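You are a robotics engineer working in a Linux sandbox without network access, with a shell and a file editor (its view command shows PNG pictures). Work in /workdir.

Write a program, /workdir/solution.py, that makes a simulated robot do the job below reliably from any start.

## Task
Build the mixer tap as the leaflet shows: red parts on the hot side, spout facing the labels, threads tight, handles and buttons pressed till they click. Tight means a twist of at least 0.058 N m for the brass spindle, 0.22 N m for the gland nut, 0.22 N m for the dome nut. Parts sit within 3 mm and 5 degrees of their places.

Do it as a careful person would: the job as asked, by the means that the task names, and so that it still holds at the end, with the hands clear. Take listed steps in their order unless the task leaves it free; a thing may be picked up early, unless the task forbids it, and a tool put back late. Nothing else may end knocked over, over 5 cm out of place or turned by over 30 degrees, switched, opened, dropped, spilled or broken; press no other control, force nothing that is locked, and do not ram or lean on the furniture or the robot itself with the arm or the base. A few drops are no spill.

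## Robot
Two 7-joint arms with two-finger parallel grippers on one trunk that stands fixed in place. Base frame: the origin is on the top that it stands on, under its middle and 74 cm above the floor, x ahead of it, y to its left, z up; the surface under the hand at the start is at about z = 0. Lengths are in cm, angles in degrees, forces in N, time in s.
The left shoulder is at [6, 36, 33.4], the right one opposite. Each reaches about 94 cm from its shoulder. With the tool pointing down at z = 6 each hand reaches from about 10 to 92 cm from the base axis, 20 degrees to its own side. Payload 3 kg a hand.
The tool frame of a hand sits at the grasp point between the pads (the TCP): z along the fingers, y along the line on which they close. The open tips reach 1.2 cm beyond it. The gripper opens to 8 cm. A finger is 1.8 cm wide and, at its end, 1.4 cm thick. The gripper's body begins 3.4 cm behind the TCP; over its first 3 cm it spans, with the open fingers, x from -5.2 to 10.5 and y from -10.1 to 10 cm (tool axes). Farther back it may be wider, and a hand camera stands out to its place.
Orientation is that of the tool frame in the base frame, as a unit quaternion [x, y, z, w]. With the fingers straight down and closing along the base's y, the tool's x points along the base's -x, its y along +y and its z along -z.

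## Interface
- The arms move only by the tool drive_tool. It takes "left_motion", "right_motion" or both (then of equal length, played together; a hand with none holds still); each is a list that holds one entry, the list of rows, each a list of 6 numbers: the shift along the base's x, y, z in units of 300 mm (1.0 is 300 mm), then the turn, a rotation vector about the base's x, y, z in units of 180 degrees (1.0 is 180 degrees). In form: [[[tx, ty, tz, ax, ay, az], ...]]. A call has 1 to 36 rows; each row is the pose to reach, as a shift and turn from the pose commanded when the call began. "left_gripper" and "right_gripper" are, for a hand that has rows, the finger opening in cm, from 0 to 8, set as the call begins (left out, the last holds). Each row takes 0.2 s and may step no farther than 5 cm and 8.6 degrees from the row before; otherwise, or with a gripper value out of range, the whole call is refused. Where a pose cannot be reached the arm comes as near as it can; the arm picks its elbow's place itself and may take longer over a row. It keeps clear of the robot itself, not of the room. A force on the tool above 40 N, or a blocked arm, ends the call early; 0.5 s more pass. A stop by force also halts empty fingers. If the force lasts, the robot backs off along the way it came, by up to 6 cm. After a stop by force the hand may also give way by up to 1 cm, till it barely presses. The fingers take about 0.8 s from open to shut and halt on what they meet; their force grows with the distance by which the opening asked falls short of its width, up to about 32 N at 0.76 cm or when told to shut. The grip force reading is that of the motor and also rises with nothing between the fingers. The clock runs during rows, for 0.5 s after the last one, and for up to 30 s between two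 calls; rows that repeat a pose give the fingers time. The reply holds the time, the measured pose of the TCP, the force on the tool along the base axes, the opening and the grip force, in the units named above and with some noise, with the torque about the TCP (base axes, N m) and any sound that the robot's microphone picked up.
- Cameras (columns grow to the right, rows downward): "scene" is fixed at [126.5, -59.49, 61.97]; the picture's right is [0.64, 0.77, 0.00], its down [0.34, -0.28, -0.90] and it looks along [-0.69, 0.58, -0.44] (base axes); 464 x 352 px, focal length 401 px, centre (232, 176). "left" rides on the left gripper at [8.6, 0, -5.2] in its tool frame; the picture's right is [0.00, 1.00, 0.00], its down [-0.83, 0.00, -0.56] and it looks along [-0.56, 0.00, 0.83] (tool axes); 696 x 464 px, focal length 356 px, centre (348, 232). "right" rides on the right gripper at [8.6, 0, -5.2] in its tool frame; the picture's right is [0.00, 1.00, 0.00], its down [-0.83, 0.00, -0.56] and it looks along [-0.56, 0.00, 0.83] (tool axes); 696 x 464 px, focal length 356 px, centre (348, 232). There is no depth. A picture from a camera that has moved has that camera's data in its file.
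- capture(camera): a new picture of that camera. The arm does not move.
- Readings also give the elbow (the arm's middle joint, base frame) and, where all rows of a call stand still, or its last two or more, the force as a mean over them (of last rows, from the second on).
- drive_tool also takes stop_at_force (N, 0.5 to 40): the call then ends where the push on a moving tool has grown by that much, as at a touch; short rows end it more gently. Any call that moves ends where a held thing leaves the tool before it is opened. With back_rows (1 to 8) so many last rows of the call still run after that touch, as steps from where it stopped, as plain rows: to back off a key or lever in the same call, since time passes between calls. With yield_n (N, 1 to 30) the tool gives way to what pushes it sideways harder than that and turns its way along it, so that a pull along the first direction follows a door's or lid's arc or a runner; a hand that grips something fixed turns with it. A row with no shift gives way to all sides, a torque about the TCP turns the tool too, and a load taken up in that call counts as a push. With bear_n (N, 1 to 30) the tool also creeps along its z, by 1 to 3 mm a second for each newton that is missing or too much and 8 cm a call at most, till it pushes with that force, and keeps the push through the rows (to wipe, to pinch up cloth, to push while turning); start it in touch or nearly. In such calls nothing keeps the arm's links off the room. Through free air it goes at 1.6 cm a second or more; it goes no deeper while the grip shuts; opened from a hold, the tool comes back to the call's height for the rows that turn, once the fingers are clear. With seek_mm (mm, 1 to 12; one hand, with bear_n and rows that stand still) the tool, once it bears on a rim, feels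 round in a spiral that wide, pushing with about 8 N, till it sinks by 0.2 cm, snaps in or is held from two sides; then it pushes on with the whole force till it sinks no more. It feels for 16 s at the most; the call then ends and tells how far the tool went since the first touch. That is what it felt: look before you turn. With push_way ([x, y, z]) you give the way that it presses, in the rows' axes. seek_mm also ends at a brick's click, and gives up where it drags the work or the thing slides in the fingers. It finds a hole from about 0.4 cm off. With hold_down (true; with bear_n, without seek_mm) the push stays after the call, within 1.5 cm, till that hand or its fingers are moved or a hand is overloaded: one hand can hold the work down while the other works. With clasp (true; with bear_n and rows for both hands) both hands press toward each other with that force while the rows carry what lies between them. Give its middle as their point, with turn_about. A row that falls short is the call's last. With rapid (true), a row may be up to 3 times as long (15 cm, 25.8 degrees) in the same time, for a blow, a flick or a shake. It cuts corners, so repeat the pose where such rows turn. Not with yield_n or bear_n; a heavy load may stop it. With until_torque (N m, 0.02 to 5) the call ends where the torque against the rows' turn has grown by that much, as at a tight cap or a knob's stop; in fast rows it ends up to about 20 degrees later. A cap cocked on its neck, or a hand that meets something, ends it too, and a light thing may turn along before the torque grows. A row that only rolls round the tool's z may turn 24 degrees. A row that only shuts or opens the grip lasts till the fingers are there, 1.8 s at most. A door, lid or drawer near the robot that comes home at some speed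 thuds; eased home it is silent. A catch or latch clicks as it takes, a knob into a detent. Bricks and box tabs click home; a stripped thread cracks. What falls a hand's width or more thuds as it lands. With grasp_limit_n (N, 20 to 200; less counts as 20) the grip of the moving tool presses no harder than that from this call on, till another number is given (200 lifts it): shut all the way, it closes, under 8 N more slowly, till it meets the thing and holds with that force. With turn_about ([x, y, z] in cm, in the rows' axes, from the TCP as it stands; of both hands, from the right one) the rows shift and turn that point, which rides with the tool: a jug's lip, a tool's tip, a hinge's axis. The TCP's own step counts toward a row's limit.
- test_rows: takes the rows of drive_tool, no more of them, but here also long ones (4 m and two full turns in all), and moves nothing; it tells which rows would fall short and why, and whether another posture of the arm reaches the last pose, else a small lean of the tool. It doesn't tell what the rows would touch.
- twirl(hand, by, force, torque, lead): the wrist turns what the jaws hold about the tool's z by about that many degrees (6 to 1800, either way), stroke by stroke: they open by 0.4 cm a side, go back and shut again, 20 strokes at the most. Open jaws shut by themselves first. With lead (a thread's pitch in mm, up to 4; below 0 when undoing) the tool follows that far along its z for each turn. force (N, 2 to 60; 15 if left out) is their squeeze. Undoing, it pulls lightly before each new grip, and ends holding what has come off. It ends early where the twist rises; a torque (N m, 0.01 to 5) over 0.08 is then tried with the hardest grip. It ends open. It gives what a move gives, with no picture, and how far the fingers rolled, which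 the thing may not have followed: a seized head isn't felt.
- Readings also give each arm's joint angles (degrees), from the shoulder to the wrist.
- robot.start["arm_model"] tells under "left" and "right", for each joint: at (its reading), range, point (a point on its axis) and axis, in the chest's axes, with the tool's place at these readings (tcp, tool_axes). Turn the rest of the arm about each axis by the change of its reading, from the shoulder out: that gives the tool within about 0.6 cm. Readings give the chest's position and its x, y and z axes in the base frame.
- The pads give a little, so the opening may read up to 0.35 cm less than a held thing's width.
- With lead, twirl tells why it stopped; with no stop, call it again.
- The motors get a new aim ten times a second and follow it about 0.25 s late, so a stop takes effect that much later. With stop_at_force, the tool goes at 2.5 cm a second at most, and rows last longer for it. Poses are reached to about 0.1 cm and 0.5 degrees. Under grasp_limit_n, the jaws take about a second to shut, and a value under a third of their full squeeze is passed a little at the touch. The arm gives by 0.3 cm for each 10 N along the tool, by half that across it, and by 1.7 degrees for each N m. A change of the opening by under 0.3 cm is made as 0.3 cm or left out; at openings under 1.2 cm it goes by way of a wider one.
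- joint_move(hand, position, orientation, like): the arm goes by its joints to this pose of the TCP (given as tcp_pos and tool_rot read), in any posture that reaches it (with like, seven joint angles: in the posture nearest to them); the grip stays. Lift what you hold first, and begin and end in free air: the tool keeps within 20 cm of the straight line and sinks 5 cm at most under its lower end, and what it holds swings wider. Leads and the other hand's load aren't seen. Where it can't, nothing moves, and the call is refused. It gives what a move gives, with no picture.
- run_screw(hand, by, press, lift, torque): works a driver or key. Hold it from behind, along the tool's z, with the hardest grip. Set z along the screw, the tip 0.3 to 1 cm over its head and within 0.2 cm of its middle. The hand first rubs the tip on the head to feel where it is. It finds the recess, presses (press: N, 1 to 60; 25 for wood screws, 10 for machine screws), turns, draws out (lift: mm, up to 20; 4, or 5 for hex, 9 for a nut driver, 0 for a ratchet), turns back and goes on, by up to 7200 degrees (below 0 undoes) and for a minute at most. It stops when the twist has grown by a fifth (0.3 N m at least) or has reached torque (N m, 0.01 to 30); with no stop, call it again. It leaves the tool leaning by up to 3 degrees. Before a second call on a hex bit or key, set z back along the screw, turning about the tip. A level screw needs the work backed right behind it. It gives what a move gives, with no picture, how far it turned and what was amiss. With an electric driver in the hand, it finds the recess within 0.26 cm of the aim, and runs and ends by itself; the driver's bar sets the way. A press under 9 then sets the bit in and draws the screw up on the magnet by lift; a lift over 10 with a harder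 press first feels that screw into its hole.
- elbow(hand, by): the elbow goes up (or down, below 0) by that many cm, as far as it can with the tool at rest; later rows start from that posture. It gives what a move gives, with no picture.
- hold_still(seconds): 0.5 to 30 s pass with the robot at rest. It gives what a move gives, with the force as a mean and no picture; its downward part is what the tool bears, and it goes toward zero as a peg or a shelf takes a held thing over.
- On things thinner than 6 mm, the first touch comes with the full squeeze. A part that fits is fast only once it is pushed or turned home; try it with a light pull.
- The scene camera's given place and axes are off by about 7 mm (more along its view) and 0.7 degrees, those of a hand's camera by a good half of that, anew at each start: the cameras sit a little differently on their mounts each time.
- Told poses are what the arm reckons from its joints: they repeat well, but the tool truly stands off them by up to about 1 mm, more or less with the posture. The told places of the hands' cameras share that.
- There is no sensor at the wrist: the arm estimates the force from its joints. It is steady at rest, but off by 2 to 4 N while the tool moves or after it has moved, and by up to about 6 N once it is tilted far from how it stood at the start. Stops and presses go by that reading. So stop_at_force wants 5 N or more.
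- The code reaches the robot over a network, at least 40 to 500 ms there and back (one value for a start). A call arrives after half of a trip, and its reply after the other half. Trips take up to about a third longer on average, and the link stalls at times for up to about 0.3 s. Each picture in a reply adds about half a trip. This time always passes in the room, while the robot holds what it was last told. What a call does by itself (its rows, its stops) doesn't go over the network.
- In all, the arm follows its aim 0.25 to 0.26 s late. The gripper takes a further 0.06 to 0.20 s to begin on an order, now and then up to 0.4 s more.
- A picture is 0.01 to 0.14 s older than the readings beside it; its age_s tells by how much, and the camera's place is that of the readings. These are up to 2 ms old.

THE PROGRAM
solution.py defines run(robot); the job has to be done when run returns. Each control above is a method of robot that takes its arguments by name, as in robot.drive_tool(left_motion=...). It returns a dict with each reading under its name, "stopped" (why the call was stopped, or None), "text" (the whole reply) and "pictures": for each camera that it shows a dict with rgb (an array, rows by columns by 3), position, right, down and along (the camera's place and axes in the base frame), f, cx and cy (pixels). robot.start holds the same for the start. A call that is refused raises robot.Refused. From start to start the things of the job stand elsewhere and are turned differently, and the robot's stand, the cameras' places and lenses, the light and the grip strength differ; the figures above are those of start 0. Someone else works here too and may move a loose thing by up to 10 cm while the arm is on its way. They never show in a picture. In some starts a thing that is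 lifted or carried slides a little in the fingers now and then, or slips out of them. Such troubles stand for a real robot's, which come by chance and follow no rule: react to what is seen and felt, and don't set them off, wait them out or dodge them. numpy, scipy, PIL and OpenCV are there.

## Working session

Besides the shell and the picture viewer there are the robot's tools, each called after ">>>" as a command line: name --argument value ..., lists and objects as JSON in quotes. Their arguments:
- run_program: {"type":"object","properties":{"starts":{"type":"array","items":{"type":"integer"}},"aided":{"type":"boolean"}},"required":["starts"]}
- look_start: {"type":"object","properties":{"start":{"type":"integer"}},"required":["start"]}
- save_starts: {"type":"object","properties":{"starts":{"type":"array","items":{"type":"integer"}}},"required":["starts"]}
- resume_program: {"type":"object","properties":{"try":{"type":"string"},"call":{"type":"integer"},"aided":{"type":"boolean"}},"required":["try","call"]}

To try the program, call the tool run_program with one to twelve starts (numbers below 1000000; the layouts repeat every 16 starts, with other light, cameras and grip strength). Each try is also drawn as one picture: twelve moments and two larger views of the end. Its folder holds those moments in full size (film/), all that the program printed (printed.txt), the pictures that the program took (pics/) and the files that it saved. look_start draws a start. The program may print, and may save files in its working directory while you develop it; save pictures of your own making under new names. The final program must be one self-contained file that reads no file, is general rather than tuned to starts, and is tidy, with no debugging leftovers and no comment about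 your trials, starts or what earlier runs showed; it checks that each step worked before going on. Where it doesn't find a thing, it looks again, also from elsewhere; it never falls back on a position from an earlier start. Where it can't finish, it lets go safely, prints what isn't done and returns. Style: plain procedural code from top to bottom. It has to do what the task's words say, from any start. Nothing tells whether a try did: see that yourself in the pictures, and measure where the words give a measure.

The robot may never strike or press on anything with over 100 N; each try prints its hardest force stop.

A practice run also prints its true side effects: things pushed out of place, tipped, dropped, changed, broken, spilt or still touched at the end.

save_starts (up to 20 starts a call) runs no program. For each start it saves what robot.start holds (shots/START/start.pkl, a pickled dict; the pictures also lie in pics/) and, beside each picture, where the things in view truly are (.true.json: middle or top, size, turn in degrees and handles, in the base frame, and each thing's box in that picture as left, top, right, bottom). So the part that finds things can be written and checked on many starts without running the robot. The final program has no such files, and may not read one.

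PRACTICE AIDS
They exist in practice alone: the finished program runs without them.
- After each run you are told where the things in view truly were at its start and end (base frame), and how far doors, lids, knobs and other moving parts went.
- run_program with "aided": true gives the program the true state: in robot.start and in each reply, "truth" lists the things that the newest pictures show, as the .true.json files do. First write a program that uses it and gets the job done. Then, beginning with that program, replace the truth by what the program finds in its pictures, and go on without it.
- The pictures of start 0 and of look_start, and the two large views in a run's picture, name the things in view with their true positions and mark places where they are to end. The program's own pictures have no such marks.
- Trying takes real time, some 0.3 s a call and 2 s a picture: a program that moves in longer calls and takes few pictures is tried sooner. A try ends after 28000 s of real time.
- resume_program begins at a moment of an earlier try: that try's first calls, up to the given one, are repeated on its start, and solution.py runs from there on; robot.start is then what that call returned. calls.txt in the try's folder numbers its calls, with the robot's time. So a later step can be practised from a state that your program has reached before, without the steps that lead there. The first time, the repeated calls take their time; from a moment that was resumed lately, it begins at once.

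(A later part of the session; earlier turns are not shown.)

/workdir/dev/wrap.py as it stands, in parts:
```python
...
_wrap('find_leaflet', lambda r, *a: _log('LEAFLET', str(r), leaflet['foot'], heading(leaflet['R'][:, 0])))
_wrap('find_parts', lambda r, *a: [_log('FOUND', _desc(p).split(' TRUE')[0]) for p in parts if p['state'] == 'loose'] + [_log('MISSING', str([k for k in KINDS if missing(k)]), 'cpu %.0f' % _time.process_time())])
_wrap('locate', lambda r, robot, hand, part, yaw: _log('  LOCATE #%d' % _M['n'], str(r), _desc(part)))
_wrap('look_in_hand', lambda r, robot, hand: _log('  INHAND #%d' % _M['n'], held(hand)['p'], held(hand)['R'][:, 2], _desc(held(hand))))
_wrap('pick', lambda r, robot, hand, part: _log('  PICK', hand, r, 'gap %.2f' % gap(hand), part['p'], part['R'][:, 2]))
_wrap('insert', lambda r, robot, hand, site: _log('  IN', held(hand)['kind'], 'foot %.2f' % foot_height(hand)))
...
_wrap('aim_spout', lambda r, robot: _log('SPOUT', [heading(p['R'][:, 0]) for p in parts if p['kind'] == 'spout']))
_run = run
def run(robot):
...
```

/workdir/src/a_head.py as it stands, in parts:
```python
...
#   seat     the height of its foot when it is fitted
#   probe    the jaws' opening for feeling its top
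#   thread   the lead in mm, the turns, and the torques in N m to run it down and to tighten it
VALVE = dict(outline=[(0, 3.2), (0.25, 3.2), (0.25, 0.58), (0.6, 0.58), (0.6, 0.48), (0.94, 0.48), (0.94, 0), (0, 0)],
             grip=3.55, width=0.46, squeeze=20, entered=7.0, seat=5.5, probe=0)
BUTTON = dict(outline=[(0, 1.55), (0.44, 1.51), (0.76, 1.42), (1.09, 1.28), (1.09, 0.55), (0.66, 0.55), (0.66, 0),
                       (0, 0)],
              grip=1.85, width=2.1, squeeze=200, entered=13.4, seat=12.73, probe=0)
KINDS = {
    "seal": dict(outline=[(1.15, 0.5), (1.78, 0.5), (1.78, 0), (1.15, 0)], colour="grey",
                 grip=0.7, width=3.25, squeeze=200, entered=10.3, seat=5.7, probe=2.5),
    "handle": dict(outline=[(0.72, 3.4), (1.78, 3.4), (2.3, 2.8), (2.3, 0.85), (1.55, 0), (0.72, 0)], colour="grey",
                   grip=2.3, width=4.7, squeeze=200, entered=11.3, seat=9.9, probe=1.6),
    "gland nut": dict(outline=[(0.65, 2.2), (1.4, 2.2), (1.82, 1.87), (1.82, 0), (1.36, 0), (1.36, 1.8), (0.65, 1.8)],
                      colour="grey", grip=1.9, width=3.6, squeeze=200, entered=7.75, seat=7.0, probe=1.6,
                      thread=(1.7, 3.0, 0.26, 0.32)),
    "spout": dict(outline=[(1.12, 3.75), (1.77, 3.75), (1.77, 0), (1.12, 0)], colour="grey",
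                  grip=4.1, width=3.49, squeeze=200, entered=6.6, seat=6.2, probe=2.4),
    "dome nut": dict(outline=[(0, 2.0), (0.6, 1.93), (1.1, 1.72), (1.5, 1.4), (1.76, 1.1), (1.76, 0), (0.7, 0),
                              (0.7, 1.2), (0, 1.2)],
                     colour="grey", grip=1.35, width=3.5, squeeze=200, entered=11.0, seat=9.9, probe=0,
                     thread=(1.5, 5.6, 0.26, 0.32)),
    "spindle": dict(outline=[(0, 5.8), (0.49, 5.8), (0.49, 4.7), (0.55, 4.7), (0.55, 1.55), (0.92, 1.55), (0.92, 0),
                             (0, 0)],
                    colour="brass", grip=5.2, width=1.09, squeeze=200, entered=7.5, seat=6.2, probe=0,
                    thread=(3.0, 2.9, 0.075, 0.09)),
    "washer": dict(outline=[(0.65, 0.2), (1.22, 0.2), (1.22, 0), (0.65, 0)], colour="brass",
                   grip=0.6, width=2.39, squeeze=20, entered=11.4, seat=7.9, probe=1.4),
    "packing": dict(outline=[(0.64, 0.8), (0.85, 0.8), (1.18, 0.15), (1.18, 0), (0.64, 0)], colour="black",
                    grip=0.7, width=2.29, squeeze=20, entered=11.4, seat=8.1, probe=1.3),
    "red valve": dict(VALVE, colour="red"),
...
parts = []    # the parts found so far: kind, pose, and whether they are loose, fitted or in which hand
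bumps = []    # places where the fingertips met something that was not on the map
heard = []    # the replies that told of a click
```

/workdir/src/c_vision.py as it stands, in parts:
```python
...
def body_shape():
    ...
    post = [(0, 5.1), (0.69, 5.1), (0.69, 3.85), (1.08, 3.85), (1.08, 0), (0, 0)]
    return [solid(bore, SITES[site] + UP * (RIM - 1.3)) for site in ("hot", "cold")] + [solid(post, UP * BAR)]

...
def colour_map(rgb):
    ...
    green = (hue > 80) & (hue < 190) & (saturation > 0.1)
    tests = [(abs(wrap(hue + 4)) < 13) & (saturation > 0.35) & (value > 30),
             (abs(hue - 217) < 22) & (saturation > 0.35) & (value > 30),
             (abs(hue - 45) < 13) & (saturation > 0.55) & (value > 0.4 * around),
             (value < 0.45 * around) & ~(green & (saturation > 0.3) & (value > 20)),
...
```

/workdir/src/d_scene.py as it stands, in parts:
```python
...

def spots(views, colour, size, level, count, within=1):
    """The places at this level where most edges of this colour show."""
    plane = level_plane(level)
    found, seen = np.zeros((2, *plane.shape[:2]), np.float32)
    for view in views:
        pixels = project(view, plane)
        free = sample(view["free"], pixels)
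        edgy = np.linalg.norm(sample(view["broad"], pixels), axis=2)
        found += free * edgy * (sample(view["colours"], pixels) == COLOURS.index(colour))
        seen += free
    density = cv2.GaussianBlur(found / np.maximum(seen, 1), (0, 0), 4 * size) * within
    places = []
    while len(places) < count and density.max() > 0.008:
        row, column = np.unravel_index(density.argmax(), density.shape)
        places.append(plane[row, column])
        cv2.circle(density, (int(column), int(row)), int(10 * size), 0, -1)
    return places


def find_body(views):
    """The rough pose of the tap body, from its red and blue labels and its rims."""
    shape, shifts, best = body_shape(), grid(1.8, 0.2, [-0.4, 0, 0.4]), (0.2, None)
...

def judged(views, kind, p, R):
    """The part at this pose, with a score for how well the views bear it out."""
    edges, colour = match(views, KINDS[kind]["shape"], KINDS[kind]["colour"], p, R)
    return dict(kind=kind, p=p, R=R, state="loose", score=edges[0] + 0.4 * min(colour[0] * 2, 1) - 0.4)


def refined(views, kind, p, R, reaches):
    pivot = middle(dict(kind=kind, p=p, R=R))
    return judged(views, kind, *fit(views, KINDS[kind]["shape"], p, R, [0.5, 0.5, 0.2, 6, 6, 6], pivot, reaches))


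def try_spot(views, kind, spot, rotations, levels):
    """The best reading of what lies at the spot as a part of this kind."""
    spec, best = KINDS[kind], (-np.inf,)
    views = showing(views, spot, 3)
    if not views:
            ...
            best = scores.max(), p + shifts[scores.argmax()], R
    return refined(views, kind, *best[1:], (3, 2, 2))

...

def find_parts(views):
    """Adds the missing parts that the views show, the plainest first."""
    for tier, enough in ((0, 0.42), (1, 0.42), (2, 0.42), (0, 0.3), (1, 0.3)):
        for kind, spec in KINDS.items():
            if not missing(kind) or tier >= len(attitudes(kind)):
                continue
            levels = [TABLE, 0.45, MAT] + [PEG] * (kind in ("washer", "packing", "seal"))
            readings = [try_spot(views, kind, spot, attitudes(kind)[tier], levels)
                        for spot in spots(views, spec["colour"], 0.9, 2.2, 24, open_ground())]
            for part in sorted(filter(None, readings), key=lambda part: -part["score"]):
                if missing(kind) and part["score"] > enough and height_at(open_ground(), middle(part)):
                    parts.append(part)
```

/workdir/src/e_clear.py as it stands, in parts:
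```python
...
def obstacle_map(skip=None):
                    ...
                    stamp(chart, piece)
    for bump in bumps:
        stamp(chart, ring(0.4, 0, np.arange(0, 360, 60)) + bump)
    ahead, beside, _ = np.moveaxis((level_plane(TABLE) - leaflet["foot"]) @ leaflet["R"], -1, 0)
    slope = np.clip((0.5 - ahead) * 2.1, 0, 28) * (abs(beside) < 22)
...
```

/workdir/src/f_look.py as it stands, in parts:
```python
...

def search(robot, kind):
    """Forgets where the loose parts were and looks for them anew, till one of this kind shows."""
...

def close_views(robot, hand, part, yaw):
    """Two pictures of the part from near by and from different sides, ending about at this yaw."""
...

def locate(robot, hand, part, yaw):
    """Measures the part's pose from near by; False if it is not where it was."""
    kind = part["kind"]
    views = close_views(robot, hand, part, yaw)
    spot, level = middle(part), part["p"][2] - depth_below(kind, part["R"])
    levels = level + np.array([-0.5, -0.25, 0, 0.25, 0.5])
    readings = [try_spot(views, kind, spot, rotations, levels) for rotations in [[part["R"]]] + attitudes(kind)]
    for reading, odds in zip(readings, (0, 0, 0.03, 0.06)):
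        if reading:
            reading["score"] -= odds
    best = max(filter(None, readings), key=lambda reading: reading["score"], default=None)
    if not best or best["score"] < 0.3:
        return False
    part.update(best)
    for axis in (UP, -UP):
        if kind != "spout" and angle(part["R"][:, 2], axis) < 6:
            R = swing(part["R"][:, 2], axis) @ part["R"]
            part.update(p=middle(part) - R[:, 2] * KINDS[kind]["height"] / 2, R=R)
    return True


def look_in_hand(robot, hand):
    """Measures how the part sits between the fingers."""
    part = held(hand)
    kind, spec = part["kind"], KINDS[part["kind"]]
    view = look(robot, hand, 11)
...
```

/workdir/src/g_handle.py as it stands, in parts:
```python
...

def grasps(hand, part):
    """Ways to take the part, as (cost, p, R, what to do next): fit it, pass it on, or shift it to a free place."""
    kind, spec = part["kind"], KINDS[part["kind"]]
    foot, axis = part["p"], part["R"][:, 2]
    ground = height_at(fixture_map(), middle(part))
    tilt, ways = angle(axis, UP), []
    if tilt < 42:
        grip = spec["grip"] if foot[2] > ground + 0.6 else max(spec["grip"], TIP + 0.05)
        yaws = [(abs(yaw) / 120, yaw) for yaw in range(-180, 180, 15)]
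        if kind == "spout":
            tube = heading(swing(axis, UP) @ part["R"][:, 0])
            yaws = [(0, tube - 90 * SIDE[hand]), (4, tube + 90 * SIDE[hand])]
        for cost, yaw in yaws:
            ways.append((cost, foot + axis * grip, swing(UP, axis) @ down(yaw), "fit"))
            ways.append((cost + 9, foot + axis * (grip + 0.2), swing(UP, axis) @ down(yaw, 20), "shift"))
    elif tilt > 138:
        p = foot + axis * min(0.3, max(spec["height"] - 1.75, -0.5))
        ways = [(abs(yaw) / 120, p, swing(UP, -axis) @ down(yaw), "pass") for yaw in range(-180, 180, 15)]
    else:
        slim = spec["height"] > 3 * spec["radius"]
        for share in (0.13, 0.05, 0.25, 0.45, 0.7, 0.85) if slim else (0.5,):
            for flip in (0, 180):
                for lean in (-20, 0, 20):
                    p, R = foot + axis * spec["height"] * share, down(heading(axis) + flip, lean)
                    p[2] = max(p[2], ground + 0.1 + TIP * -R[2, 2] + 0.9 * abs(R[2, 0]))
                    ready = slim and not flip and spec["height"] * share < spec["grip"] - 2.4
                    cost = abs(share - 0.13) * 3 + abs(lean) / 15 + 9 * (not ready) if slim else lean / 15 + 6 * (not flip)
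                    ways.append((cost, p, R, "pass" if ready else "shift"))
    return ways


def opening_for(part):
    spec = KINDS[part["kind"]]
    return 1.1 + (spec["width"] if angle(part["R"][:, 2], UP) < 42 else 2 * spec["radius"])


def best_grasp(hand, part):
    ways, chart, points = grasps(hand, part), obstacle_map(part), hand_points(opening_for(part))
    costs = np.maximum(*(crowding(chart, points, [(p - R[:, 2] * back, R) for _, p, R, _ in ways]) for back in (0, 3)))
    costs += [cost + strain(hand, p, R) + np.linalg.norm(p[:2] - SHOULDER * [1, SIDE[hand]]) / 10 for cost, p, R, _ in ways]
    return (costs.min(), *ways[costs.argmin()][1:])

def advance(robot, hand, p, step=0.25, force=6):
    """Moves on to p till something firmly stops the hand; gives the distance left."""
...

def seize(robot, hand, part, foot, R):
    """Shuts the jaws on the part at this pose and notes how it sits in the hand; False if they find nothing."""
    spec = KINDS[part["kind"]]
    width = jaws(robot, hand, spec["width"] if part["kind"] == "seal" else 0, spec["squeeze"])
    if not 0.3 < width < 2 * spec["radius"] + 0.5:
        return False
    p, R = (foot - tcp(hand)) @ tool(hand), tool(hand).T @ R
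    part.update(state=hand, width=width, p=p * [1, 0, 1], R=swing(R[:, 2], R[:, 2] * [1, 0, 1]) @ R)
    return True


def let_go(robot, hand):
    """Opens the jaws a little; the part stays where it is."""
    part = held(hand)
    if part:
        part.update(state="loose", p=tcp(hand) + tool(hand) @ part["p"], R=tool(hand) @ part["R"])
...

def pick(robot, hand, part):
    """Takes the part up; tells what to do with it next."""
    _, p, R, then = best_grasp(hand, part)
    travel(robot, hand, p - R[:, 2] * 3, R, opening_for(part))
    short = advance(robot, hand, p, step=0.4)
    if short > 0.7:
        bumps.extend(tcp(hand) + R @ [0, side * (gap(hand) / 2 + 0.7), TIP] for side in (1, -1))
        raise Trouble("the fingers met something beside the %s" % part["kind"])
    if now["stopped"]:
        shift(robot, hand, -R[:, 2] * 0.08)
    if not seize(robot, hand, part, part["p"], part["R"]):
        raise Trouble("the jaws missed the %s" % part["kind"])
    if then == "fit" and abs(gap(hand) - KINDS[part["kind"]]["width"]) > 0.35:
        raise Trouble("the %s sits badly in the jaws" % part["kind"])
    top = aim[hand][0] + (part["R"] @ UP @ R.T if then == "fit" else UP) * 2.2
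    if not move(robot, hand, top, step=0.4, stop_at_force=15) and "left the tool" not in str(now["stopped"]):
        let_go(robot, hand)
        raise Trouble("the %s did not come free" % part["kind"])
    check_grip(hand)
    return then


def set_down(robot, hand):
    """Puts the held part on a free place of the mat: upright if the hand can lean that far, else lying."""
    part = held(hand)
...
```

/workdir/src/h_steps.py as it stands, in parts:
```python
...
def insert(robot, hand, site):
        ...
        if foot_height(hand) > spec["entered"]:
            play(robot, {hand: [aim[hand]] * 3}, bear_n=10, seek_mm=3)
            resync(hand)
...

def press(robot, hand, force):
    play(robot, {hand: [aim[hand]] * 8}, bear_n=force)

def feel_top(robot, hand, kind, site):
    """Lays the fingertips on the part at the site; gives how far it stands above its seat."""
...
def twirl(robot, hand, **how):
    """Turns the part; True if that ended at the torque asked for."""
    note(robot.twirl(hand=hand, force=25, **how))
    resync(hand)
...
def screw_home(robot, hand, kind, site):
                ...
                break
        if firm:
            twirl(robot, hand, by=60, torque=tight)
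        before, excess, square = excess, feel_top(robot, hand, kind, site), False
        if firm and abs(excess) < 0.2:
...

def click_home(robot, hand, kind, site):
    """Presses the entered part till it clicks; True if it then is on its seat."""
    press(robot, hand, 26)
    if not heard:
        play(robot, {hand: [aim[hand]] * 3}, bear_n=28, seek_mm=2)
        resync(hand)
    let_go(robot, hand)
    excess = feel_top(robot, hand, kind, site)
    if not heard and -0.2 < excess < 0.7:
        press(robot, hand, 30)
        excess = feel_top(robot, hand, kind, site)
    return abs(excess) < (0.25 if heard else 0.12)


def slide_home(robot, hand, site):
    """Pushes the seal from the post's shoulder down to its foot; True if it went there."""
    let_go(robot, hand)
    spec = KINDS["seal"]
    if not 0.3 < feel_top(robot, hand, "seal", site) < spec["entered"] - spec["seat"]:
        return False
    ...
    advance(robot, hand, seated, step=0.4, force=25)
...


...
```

```bash
cd /workdir && python - <<'EOF'
def sub(f,old,new,count=1):
    s=open(f).read(); assert old in s,(f,old); open(f,'w').write(s.replace(old,new) if count==0 else s.replace(old,new,count))
def between(f,a,b,new):
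    s=open(f).read(); i=s.index(a); j=s.index(b,i) if b else len(s); open(f,'w').write(s[:i]+new+s[j:])
open('dev/ed.py','w').write('''def sub(f,old,new,count=1):
    f='/workdir/src/'+f; s=open(f).read(); assert old in s,(f,old); open(f,'w').write(s.replace(old,new) if count==0 else s.replace(old,new,count))
def between(f,a,b,new):
    f='/workdir/src/'+f; s=open(f).read(); i=s.index(a); j=s.index(b,i) if b else len(s); open(f,'w').write(s[:i]+new+s[j:])
A,B,C,D,E,F,G,H='a_head.py b_motion.py c_vision.py d_scene.py e_clear.py f_look.py g_handle.py h_steps.py'.split()
''')
exec(open('dev/ed.py').read())
# typical scores
sub(A,"#   probe    the jaws' opening for feeling its top\n","#   probe    the jaws' opening for feeling its top\n#   clear    how well its edges show in a good picture\n")
sub(A,"entered=7.0, seat=5.5, probe=0)","entered=7.0, seat=5.5, probe=0, clear=0.67)")
sub(A,"entered=13.4, seat=12.73, probe=0)","entered=13.4, seat=12.73, probe=0, clear=0.75)")
sub(A,"seat=5.7, probe=2.5)","seat=5.7, probe=2.5, clear=0.87)")
sub(A,"seat=9.9, probe=1.6)","seat=9.9, probe=1.6, clear=0.56)")
sub(A,"seat=7.0, probe=1.6,\n                      thread","seat=7.0, probe=1.6,\n                      clear=0.6, thread")
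sub(A,"seat=6.2, probe=2.4)","seat=6.2, probe=2.4, clear=0.5)")
sub(A,"seat=9.9, probe=0,\n                     thread","seat=9.9, probe=0,\n                     clear=0.55, thread")
sub(A,"seat=6.2, probe=0,\n                    thread","seat=6.2, probe=0,\n                    clear=0.6, thread")
sub(A,"seat=7.9, probe=1.4)","seat=7.9, probe=1.4, clear=0.72)")
sub(A,"seat=8.1, probe=1.3)","seat=8.1, probe=1.3, clear=0.8)")
sub(A,"bumps = []    # places where the fingertips met something that was not on the map\n","bumps = []    # places where the fingertips met something that was not on the map\nstands = []   # the tops of the pins that rings were taken from\n")
sub(C,'''    return [solid(bore, SITES[site] + UP * (RIM - 1.3)) for site in ("hot", "cold")] + [solid(post, UP * BAR)]''',
'''    return [solid(bore, SITES[site] + UP * 6.5) for site in ("hot", "cold")] + [solid(post, UP * 5.6)]''')
sub(C,'''(abs(hue - 45) < 13) & (saturation > 0.55) & (value > 0.4 * around),''','''(abs(hue - 45) < 13) & (saturation > 0.55) & (value > 0.4 * around) | glaring,''')
sub(C,'''    tests = [(abs(wrap(hue + 4))''','''    glaring = (abs(hue - 57) < 11) & (saturation > 0.2) & (value > 1.1 * around)
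    tests = [(abs(wrap(hue + 4))''')
between(D,'def spots(','def find_body','''def spots(views, colour, size, level, count, within=1):
    """The places at this level where most edges of this colour show; long straight edges count little."""
    plane = level_plane(level)
    found, seen = np.zeros((2, *plane.shape[:2]), np.float32)
    for view in views:
        pixels = project(view, plane)
        free = sample(view["free"], pixels)
        edges = sample(view["broad"], pixels) * (free * (sample(view["colours"], pixels) == COLOURS.index(colour)))[..., None]
        blurred = cv2.GaussianBlur(np.dstack([edges, np.linalg.norm(edges, axis=2), free]), (0, 0), 4 * size)
        found += blurred[..., 2] - 0.85 * np.linalg.norm(blurred[..., :2], axis=2)
        seen += blurred[..., 3]
    density = found / np.maximum(seen, 1) * within
    places = []
    while len(places) < count and density.max() > 0.005:
        row, column = np.unravel_index(density.argmax(), density.shape)
        places.append(plane[row, column])
        cv2.circle(density, (int(column), int(row)), int(10 * size), 0, -1)
    return places


''')
between(D,'def judged(','def try_spot','''def judged(views, kind, p, R):
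    """The part at this pose, with a score for how well the views bear it out: about 1 where it is plain to see."""
    spec = KINDS[kind]
    edges, colour = match(views, spec["shape"], spec["colour"], p, R)
    return dict(kind=kind, p=p, R=R, state="loose", score=(edges[0] + min(colour[0] - 0.5, 0) * 0.8) / spec["clear"])


def refined(views, kind, p, R):
    """The best reading near this pose; a part that stands flat stays so."""
    doubt = [0.5, 0.5, 0.2] + [0.001 if abs(R[2, 2]) > 0.9999 else 6] * 3
    pivot = middle(dict(kind=kind, p=p, R=R))
    return judged(views, kind, *fit(views, KINDS[kind]["shape"], p, R, doubt, pivot, (3, 2, 2)))


''')
sub(D,"return refined(views, kind, *best[1:], (3, 2, 2))","return refined(views, kind, *best[1:])")
between(D,'def find_parts(',None,'''def find_parts(views):
    """Adds the missing parts that the views show, the plainest first."""
    for tier, enough in ((0, 0.75), (1, 0.75), (2, 0.75), (0, 0.62), (1, 0.62)):
        kinds, readings = [kind for kind in KINDS if missing(kind) and tier < len(attitudes(kind))], []
        places = {colour: spots(views, colour, 0.9, 2.2, 24, open_ground())
                  for colour in {KINDS[kind]["colour"] for kind in kinds}}
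        for kind in kinds:
            levels = [TABLE, 0.45, MAT] + [PEG] * (kind in ("washer", "packing", "seal"))
            readings += [try_spot(views, kind, spot, attitudes(kind)[tier], levels)
                         for spot in places[KINDS[kind]["colour"]]]
        for part in sorted(filter(None, readings), key=lambda part: -part["score"]):
            if missing(part["kind"]) and part["score"] > enough and height_at(open_ground(), middle(part)):
                parts.append(part)


''')
sub(E,'''    for bump in bumps:
        stamp(chart, ring(0.4, 0, np.arange(0, 360, 60)) + bump)
''','''    for radius, tops in ((0.4, bumps), (0.8, stands)):
        for top in tops:
            stamp(chart, ring(radius, 0, np.arange(0, 360, 60)) + top)
''')
between(F,'def search(','def close_views','''def still_there(views, part):
    views = showing(views, middle(part), 3)
    return views and refined(views, part["kind"], part["p"], part["R"])["score"] > 0.65


def search(robot, kind):
    """Looks over the table anew, till a loose part of this kind shows."""
    for sweep in range(1, 4):
        for hand in SIDE:
            park(robot, hand)
        views = survey(robot, sweep)
        parts[:] = [part for part in parts if part["state"] == "fitted" or still_there(views, part)]
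        find_parts(views)
        if any(part["kind"] == kind and part["state"] == "loose" for part in parts):
            return
    raise Trouble("no %s is to be seen" % kind)


''')
between(F,'def locate(',None,'''def locate(robot, hand, part, yaw):
    """Measures the part's pose from near by; False if it is not where it was."""
    kind = part["kind"]
    views = close_views(robot, hand, part, yaw)
    spot, level = middle(part), part["p"][2] - depth_below(kind, part["R"])
    levels = level + np.array([-0.5, -0.25, 0, 0.25, 0.5])
    readings = [try_spot(views, kind, spot, rotations, levels) for rotations in attitudes(kind) + [[part["R"]]]]
    readings = [reading for reading in readings if reading and reading["score"] > 0.6]
    if not readings:
        return False
    part.update(max(readings, key=lambda reading: reading["score"] + 0.08 * (reading["R"][2, 2] > 0.9999)))
    return True


def look_in_hand(robot, hand):
    """Checks that the part sits between the fingers as it was taken, and allows for its sliding along them."""
    part = held(hand)
    view = look(robot, hand, 11)
    P, Q = view["p"], view["R"]
    slides = np.arange(-0.4, 1.01, 0.05)
    scores = match([view], KINDS[part["kind"]]["shape"], None, P + Q @ part["p"], Q @ part["R"], slides[:, None] * Q[:, 2])[0]
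    now["dev"] = (scores[8], scores.max(), slides[scores.argmax()])


''')
between(G,'def grasps(','def advance','''def grasps(hand, part):
    """Ways to take the part, as (cost, p, R, width, what to do next): fit it, pass it on, or shift it elsewhere."""
    kind, spec = part["kind"], KINDS[part["kind"]]
    foot, axis, across = part["p"], part["R"][:, 2], 2 * spec["radius"]
    ground = height_at(fixture_map(), middle(part))
    tilt, ways = angle(axis, UP), []
    if tilt < 42:
        grip = spec["grip"] if foot[2] > ground + 0.6 else max(spec["grip"], TIP + 0.05)
        yaws = [(abs(yaw) / 120, yaw) for yaw in range(-180, 180, 15)]
        if kind == "spout":
            tube = heading(swing(axis, UP) @ part["R"][:, 0])
            yaws = [(0, tube - 90 * SIDE[hand]), (4, tube + 90 * SIDE[hand])]
        for cost, yaw in yaws:
            ways.append((cost, foot + axis * grip, swing(UP, axis) @ down(yaw), spec["width"], "fit"))
            ways.append((cost + 9, foot + axis * (grip + 0.2), swing(UP, axis) @ down(yaw, 20), spec["width"], "shift"))
    elif tilt > 138:
        p = foot + axis * min(0.3, max(spec["height"] - 1.75, -0.5))
        ways = [(abs(yaw) / 120, p, swing(UP, -axis) @ down(yaw), across, "pass") for yaw in range(-180, 180, 15)]
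    else:
        slim = spec["height"] > 3 * spec["radius"]
        holds = [(share, spin) for share in (0.13, 0.05, 0.25, 0.45, 0.7, 0.85) for spin in (0, 180) if slim]
        for share, spin in holds + [(0.5, spin) for spin in (0, 90, 180, 270)]:
            for lean in (-20, 0, 20):
                p, R = foot + axis * spec["height"] * share, down(heading(axis) + spin, lean)
                p[2] = max(p[2], ground + 0.1 + TIP * -R[2, 2] + 0.9 * abs(R[2, 0]))
                ready = slim and not spin and spec["height"] * share < spec["grip"] - 2.4
                cost = abs(share - 0.13) * 3 + abs(lean) / 15 + 9 * (not ready) if slim else lean / 15 + 6 * (not spin)
                width = spec["height"] if spin % 180 else across
                ways.append((cost + 8 * bool(spin % 180), p, R, width, "pass" if ready else "shift"))
    return ways


def best_grasp(hand, part):
    ways, chart = grasps(hand, part), obstacle_map(part)
    costs = np.array([cost + strain(hand, p, R) + np.linalg.norm(p[:2] - SHOULDER * [1, SIDE[hand]]) / 10
                      for cost, p, R, _, _ in ways])
    for width in {way[3] for way in ways}:
        points, alike = hand_points(width + 1.1), [k for k, way in enumerate(ways) if way[3] == width]
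        costs[alike] += np.maximum(*(crowding(chart, points, [(ways[k][1] - ways[k][2][:, 2] * back, ways[k][2])
                                                              for k in alike]) for back in (0, 3)))
    return (costs.min(), *ways[costs.argmin()][1:])


''')
between(G,'def seize(','def let_go','''def seize(robot, hand, part, foot, R):
    """Shuts the jaws on the part at this pose and notes how it sits in the hand; False if they find nothing."""
    spec, opening = KINDS[part["kind"]], gap(hand)
    width = jaws(robot, hand, spec["width"] if part["kind"] == "seal" else 0, spec["squeeze"])
    if not 0.3 < width < opening - 0.3:
        return False
    p, R = (foot - tcp(hand)) @ tool(hand), tool(hand).T @ R
    centre = (p + R[:, 2] * spec["height"] / 2) * [1, 0, 1]
    if abs(R[1, 2]) < 0.7:
        R = swing(R[:, 2], R[:, 2] * [1, 0, 1]) @ R
    part.update(state=hand, width=width, p=centre - R[:, 2] * spec["height"] / 2, R=R)
    return True


''')
between(G,'def pick(','def set_down','''def pick(robot, hand, part):
    """Takes the part up; tells what to do with it next."""
    _, p, R, width, then = best_grasp(hand, part)
    foot, axis = part["p"], part["R"][:, 2]
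    travel(robot, hand, p - R[:, 2] * 3, R, width + 1.1)
    if advance(robot, hand, p, step=0.4) > 0.7:
        bumps.extend(tcp(hand) + R @ [0, side * (gap(hand) / 2 + 0.7), TIP] for side in (1, -1))
        raise Trouble("the fingers met something beside the %s" % part["kind"])
    if now["stopped"]:
        shift(robot, hand, -R[:, 2] * 0.08)
    if not seize(robot, hand, part, foot, part["R"]):
        raise Trouble("the jaws missed the %s" % part["kind"])
    if then == "fit" and abs(gap(hand) - width) > 0.35:
        raise Trouble("the %s sits badly in the jaws" % part["kind"])
    if advance(robot, hand, aim[hand][0] + (axis if then == "fit" else UP) * 2.4, step=0.4, force=15) > 0.6:
        let_go(robot, hand)
        raise Trouble("the %s did not come free" % part["kind"])
    if axis[2] > 0.99 and abs(foot[2] - PEG) < 0.4:
        stands.append(foot + UP * 1.2)
    check_grip(hand)
    return then


''')
between(H,'def press(','def feel_top','''def press(robot, hand, travel, force):
    """Pushes straight down, slowly, till the push has grown to this force."""
    goal = aim[hand][0] - UP * (travel + 0.035 * force)
    poses = route(hand, [(goal, None)], max(0.1, (travel + 0.035 * force) / 19.5))
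    if play(robot, {hand: poses}, stop_at_force=force):
        shift(robot, hand, UP * max(0, tcp(hand)[2] - goal[2]))


''')
sub(H,"def press(robot, hand, travel, force)","def press(robot, hand, way, force)")
sub(H,"UP * (travel + 0.035","UP * (way + 0.035"); sub(H,"(travel + 0.035","(way + 0.035")
sub(H,"bear_n=10, seek_mm=3","bear_n=9, seek_mm=3")
sub(H,'''    note(robot.twirl(hand=hand, force=25, **how))''','''    note(robot.twirl(hand=hand, force=30, **how))''')
sub(H,'''        if firm:
            twirl(robot, hand, by=60, torque=tight)
''','''        if "nothing" not in now["text"]:
            firm = twirl(robot, hand, by=60, torque=tight) or firm or twirl(robot, hand, by=60, torque=0.88 * snug)
''')
between(H,'def click_home(','def fit_part','''def click_home(robot, hand, kind, site):
    """Presses the entered part till it clicks; True if it then is on its seat."""
    press(robot, hand, foot_height(hand) - KINDS[kind]["seat"], 30)
    let_go(robot, hand)
    excess = feel_top(robot, hand, kind, site)
    for _ in range(2):
        if not heard and -0.2 < excess < 1:
            press(robot, hand, excess, 33)
            excess = feel_top(robot, hand, kind, site)
    return abs(excess) < (0.25 if heard else 0.1)


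def slide_home(robot, hand, site):
    """Pushes the seal from the post's shoulder down to its foot; True if it went there."""
    let_go(robot, hand)
    spec = KINDS["seal"]
    if not 0.3 < feel_top(robot, hand, "seal", site) < spec["entered"] - spec["seat"]:
        return False
    seated = on_body(hand, SITES[site] + UP * (spec["seat"] + spec["height"] + TIP))
    advance(robot, hand, seated + UP * 0.3, step=0.25, force=28)
    press(robot, hand, 0.3, 20)
    return abs(tcp(hand)[2] - seated[2]) < 0.2


''')
sub(H,"            press(robot, hand, 15)\n","            press(robot, hand, foot_height(hand) - spec[\"seat\"], 15)\n")
EOF
python - <<'EOF'
s=open('/workdir/dev/wrap.py').read()
s=s.replace("_log('  INHAND #%d' % _M['n'], held(hand)['p'], held(hand)['R'][:, 2], _desc(held(hand)))","_log('  INHAND #%d' % _M['n'], now.get('dev', 0), held(hand)['p'], held(hand)['R'][:, 2], _desc(held(hand)))")
s=s.replace("[_log('FOUND', _desc(p).split(' TRUE')[0]) for p in parts if p['state'] == 'loose'] + [_log('MISSING',","[_log('FOUND', _desc(p).split(' TRUE')[0]) for p in parts if p['state'] == 'loose'] + [_log('SCORES', ' '.join('%s%.2f' % (p['kind'][:3], p['score']) for p in parts if p['state'] == 'loose'), 'MISSING',")
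s=s.replace("_run = run","_wrap('best_grasp', lambda r, hand, part: _M.update(cost=r[0]))\n_run = run").replace("_log('  PICK', hand, r, 'gap","_log('  PICK', hand, r, 'cost %.0f' % _M['cost'], 'gap")
open('/workdir/dev/wrap.py','w').write(s)
EOF
cat > dev/t8.py <<'EOF'
exec(open('dev/off.py').read())
for r in sys.argv[1:]:
    S=SV(r,1); n=[n for n in meta(r) if meta(r)[n]['parts']][0]; state(r,n); parts.clear(); T=alltruth(r,1); t0=time.time()
    print('body',find_body(S)[0])
    find_parts(S)
    print(r,'%.0fs'%(time.time()-t0),' '.join('%s:%.2f[%.1f]'%(p['kind'][:5],p['score'],nearest_truth(T,p)[0]) for p in parts),'MISSING',[k for k in KINDS if missing(k)])
    print('    ',' '.join('%s:%s%.0f/%.0f%s'%(p['kind'][:5],h[0],g[0],heading(-g[2][:,0]),g[4][0]) for p in parts for h,g in [min(((h,best_grasp(h,p)) for h in SIDE),key=lambda x:x[1][0])]))
EOF
sed -i 's/g\[3\]\[0\]/g[4][0]/' dev/t4.py; python dev/t8.py 019_0 019_5 & python dev/t4.py 3 12 13; wait
```

```text
body [50.5  -0.95  0.  ]
019_0 63s dome :1.51[63.0] washe:1.11[0.1] blue :1.11[0.1] washe:1.08[0.1] packi:1.03[0.1] handl:1.02[0.1] spind:1.02[0.2] packi:1.01[0.1] red v:1.01[0.1] handl:0.98[0.2] red b:0.97[0.1] black:0.95[0.1] spind:0.95[0.1] gland:0.94[0.1] spout:0.87[0.9] gland:0.84[0.1] MISSING ['seal']
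     dome :r6/-45f washe:r7/-45f blue :r4/-0f washe:l6/-0f packi:r5/-0f handl:r6/-15f spind:r5/79p packi:l5/-0f red v:l6/0f handl:l3/-0f red b:l7/0f black:r5/-0f spind:l6/20p gland:r5/-30f spout:r11/76f gland:l5/30f
body [50.5  -5.98  0.  ]
019_5 61s dome :1.44[71.9] red b:1.17[0.1] washe:1.15[0.1] washe:1.13[0.1] blue :1.12[0.2] red v:1.05[0.1] packi:1.05[0.1] handl:1.05[0.2] handl:1.04[0.1] black:1.03[0.1] packi:1.03[0.1] spout:0.97[0.5] gland:0.90[0.0] spind:0.88[0.2] gland:0.88[0.1] spind:0.86[0.1] MISSING ['seal']
     dome :r7/-45f red b:l6/0f washe:r6/-45f washe:l6/-15f blue :r5/0f red v:l5/-15f packi:l5/-0f handl:r4/-0f handl:l4/0f black:r5/-15f packi:r5/0f spout:r7/60f gland:l5/0f spind:r24/27s gland:r5/-0f spind:l8/71p
3 False [30.  0.  0.] 64s dome :1.23[72.8] gland:1.08[0.1] washe:1.04[0.1] blue :1.03[0.1] packi:1.01[0.1] black:0.96[0.1] spout:0.90[0.6] gland:0.90[0.1] red b:0.90[0.1] handl:0.87[0.1] handl:0.80[0.1] packi:0.77[0.2] spind:0.74[0.6] washe:0.72[0.3] spind:0.63[0.3] MISSING ['seal', 'red valve']
     dome :r6/-30f gland:r5/-45f washe:r6/-45f blue :r4/0f packi:r5/0f black:r5/-45f spout:r6/71f gland:l7/-0f red b:l5/-0f handl:r5/-30f handl:l5/0f packi:l5/0f spind:r3/-64p washe:l6/0f spind:l7/50p 0.9s
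12 False [30.  0.  0.] 91s dome :1.32[68.1] red b:1.16[0.1] washe:1.08[0.0] red v:1.08[0.1] blue :1.05[0.3] spout:1.05[0.5] washe:1.01[0.2] packi:1.00[0.0] handl:0.97[0.2] packi:0.93[0.3] gland:0.93[0.0] spind:0.90[0.2] gland:0.88[0.2] handl:1.06[0.7] black:0.69[0.3] spind:0.66[23.6] MISSING ['seal']
     dome :r7/-45f red b:l5/-30f washe:l7/45f red v:l7/-0f blue :r4/0f spout:r11/50f washe:r6/-45f packi:l5/-0f handl:r5/-45f packi:r5/0f gland:l7/45f spind:l7/-143p gland:r6/15f handl:l7/4f black:r6/-0f spind:l5/-178p 0.9s
13 True [ 34. -19.   0.] 54s dome :1.47[70.5] blue :1.20[0.3] handl:1.18[0.7] black:1.12[0.1] washe:1.05[0.1] packi:1.02[0.1] gland:1.01[0.1] gland:1.00[0.2] washe:0.95[0.2] handl:0.92[0.7] spind:0.91[0.1] red b:0.86[0.4] red v:0.81[0.3] spout:0.80[0.9] packi:0.79[0.3] spind:0.87[0.4] MISSING ['seal']
     dome :r7/-45f blue :r6/-75f handl:r4/-0f black:r5/-0f washe:r6/-45f packi:r5/0f gland:r5/-0f gland:r6/-0f washe:l6/0f handl:l4/-0f spind:r17/69s red b:l7/0f red v:l7/0f spout:r7/-49f packi:l6/-0f spind:l19/-108s 0.9s
```

```bash
cd /workdir && python - <<'EOF'
exec(open('dev/ed.py').read())
between(D,'def find_parts(',None,'''def find_parts(views):
    """Adds the missing parts that the views show: first in their likely attitudes, and the plainest kinds last."""
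    for tier, enough in ((0, 0.75), (1, 0.75), (2, 0.75), (0, 0.62), (1, 0.62)):
        for kind, spec in KINDS.items():
            if not missing(kind) or tier >= len(attitudes(kind)):
                continue
            levels = [TABLE, 0.45, MAT] + [PEG] * (kind in ("washer", "packing", "seal"))
            readings = [try_spot(views, kind, spot, attitudes(kind)[tier], levels)
                        for spot in spots(views, spec["colour"], 0.9, 2.2, 24, open_ground())]
            for part in sorted(filter(None, readings), key=lambda part: -part["score"]):
                if missing(kind) and part["score"] > enough and height_at(open_ground(), middle(part)):
                    parts.append(part)


''')
EOF
python dev/t8.py 019_0 019_5 & python dev/t4.py 3 12 13; wait
```

```text
body [50.5  -0.95  0.  ]
019_0 47s seal:1.03[0.1] handl:1.02[0.1] handl:0.98[0.2] gland:0.94[0.1] gland:0.84[0.1] spout:0.87[0.9] dome :1.00[0.5] spind:1.02[0.2] spind:0.95[0.1] washe:1.11[0.1] washe:1.08[0.1] packi:1.03[0.1] packi:1.01[0.1] red v:1.01[0.1] black:0.95[0.1] red b:0.97[0.1] blue :1.11[0.1] MISSING []
     seal:r6/-30f handl:r6/-15f handl:l3/-0f gland:r5/-30f gland:l5/30f spout:r11/76f dome :l10/-45f spind:r5/79p spind:l6/20p washe:r7/-45f washe:l6/-0f packi:r5/-0f packi:l6/-60f red v:l6/0f black:r5/-0f red b:l7/0f blue :r4/-0f
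body [50.5  -5.98  0.  ]
019_5 53s seal:1.03[0.2] handl:1.05[0.2] handl:1.04[0.1] gland:0.90[0.0] gland:0.88[0.1] spout:0.97[0.5] dome :0.92[0.0] spind:0.88[0.2] spind:0.86[0.1] washe:1.15[0.1] washe:1.13[0.1] packi:1.05[0.1] packi:1.03[0.1] red v:1.05[0.1] black:1.03[0.1] red b:1.17[0.1] blue :1.12[0.2] MISSING []
     seal:r6/-30f handl:r4/-0f handl:l4/0f gland:l5/0f gland:r5/-0f spout:r7/60f dome :l6/-0f spind:r24/27s spind:l8/71p washe:r6/-45f washe:l6/-15f packi:l5/-0f packi:r5/0f red v:l5/-15f black:r5/-15f red b:l6/0f blue :r5/0f
3 False [30.  0.  0.] 54s seal:0.96[0.1] handl:0.87[0.1] handl:0.80[0.1] gland:1.08[0.1] gland:0.90[0.1] spout:0.90[0.6] washe:1.04[0.1] packi:1.01[0.1] packi:0.77[0.2] black:0.96[0.1] red b:0.90[0.1] blue :1.03[0.1] dome :0.88[0.7] spind:0.74[0.6] spind:0.63[0.3] washe:0.72[0.3] MISSING ['red valve']
     seal:r6/-30f handl:r5/-30f handl:l5/0f gland:r5/-45f gland:l7/-0f spout:r6/71f washe:r6/-45f packi:r5/0f packi:l5/0f black:r5/-45f red b:l5/-0f blue :r4/0f dome :l24/59s spind:r3/-64p spind:l7/50p washe:l6/0f 1.1s
12 False [30.  0.  0.] 86s seal:1.00[0.3] handl:0.97[0.2] gland:0.93[0.0] gland:0.88[0.2] spout:1.05[0.5] dome :0.87[0.3] spind:0.90[0.2] washe:1.08[0.0] washe:1.01[0.2] packi:1.00[0.0] packi:0.93[0.3] red v:1.08[0.1] red b:1.16[0.1] blue :1.05[0.3] handl:1.06[0.7] black:0.69[0.3] spind:0.66[23.6] MISSING []
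     seal:r7/-45f handl:r5/-45f gland:l7/45f gland:r6/15f spout:r11/50f dome :l7/-0f spind:l7/-143p washe:l7/45f washe:r6/-45f packi:l5/-0f packi:r5/0f red v:l7/-0f red b:l5/-30f blue :r4/0f handl:l7/4f black:r6/-0f spind:l5/-178p 1.0s
13 True [ 34. -19.   0.] 42s seal:1.00[0.1] handl:1.18[0.7] handl:0.92[0.7] gland:1.01[0.1] gland:1.00[0.2] spout:0.80[0.9] dome :0.93[0.7] spind:0.91[0.1] washe:1.05[0.1] washe:0.95[0.2] packi:1.02[0.1] packi:0.79[0.3] red v:0.81[0.3] black:1.12[0.1] red b:0.86[0.4] blue :1.20[0.3] spind:0.87[0.4] MISSING []
     seal:r6/-30f handl:r4/-0f handl:l4/-0f gland:r5/-0f gland:r6/-0f spout:r7/-49f dome :l33/-0f spind:r17/69s washe:r6/-45f washe:l6/0f packi:r5/0f packi:l6/-0f red v:l7/0f black:r5/-0f red b:l7/0f blue :r6/-75f spind:l19/-108s 0.9s
```

```bash
cd /workdir && ./build.sh dev/wrap.py
```

```text
1368 solution.py
```

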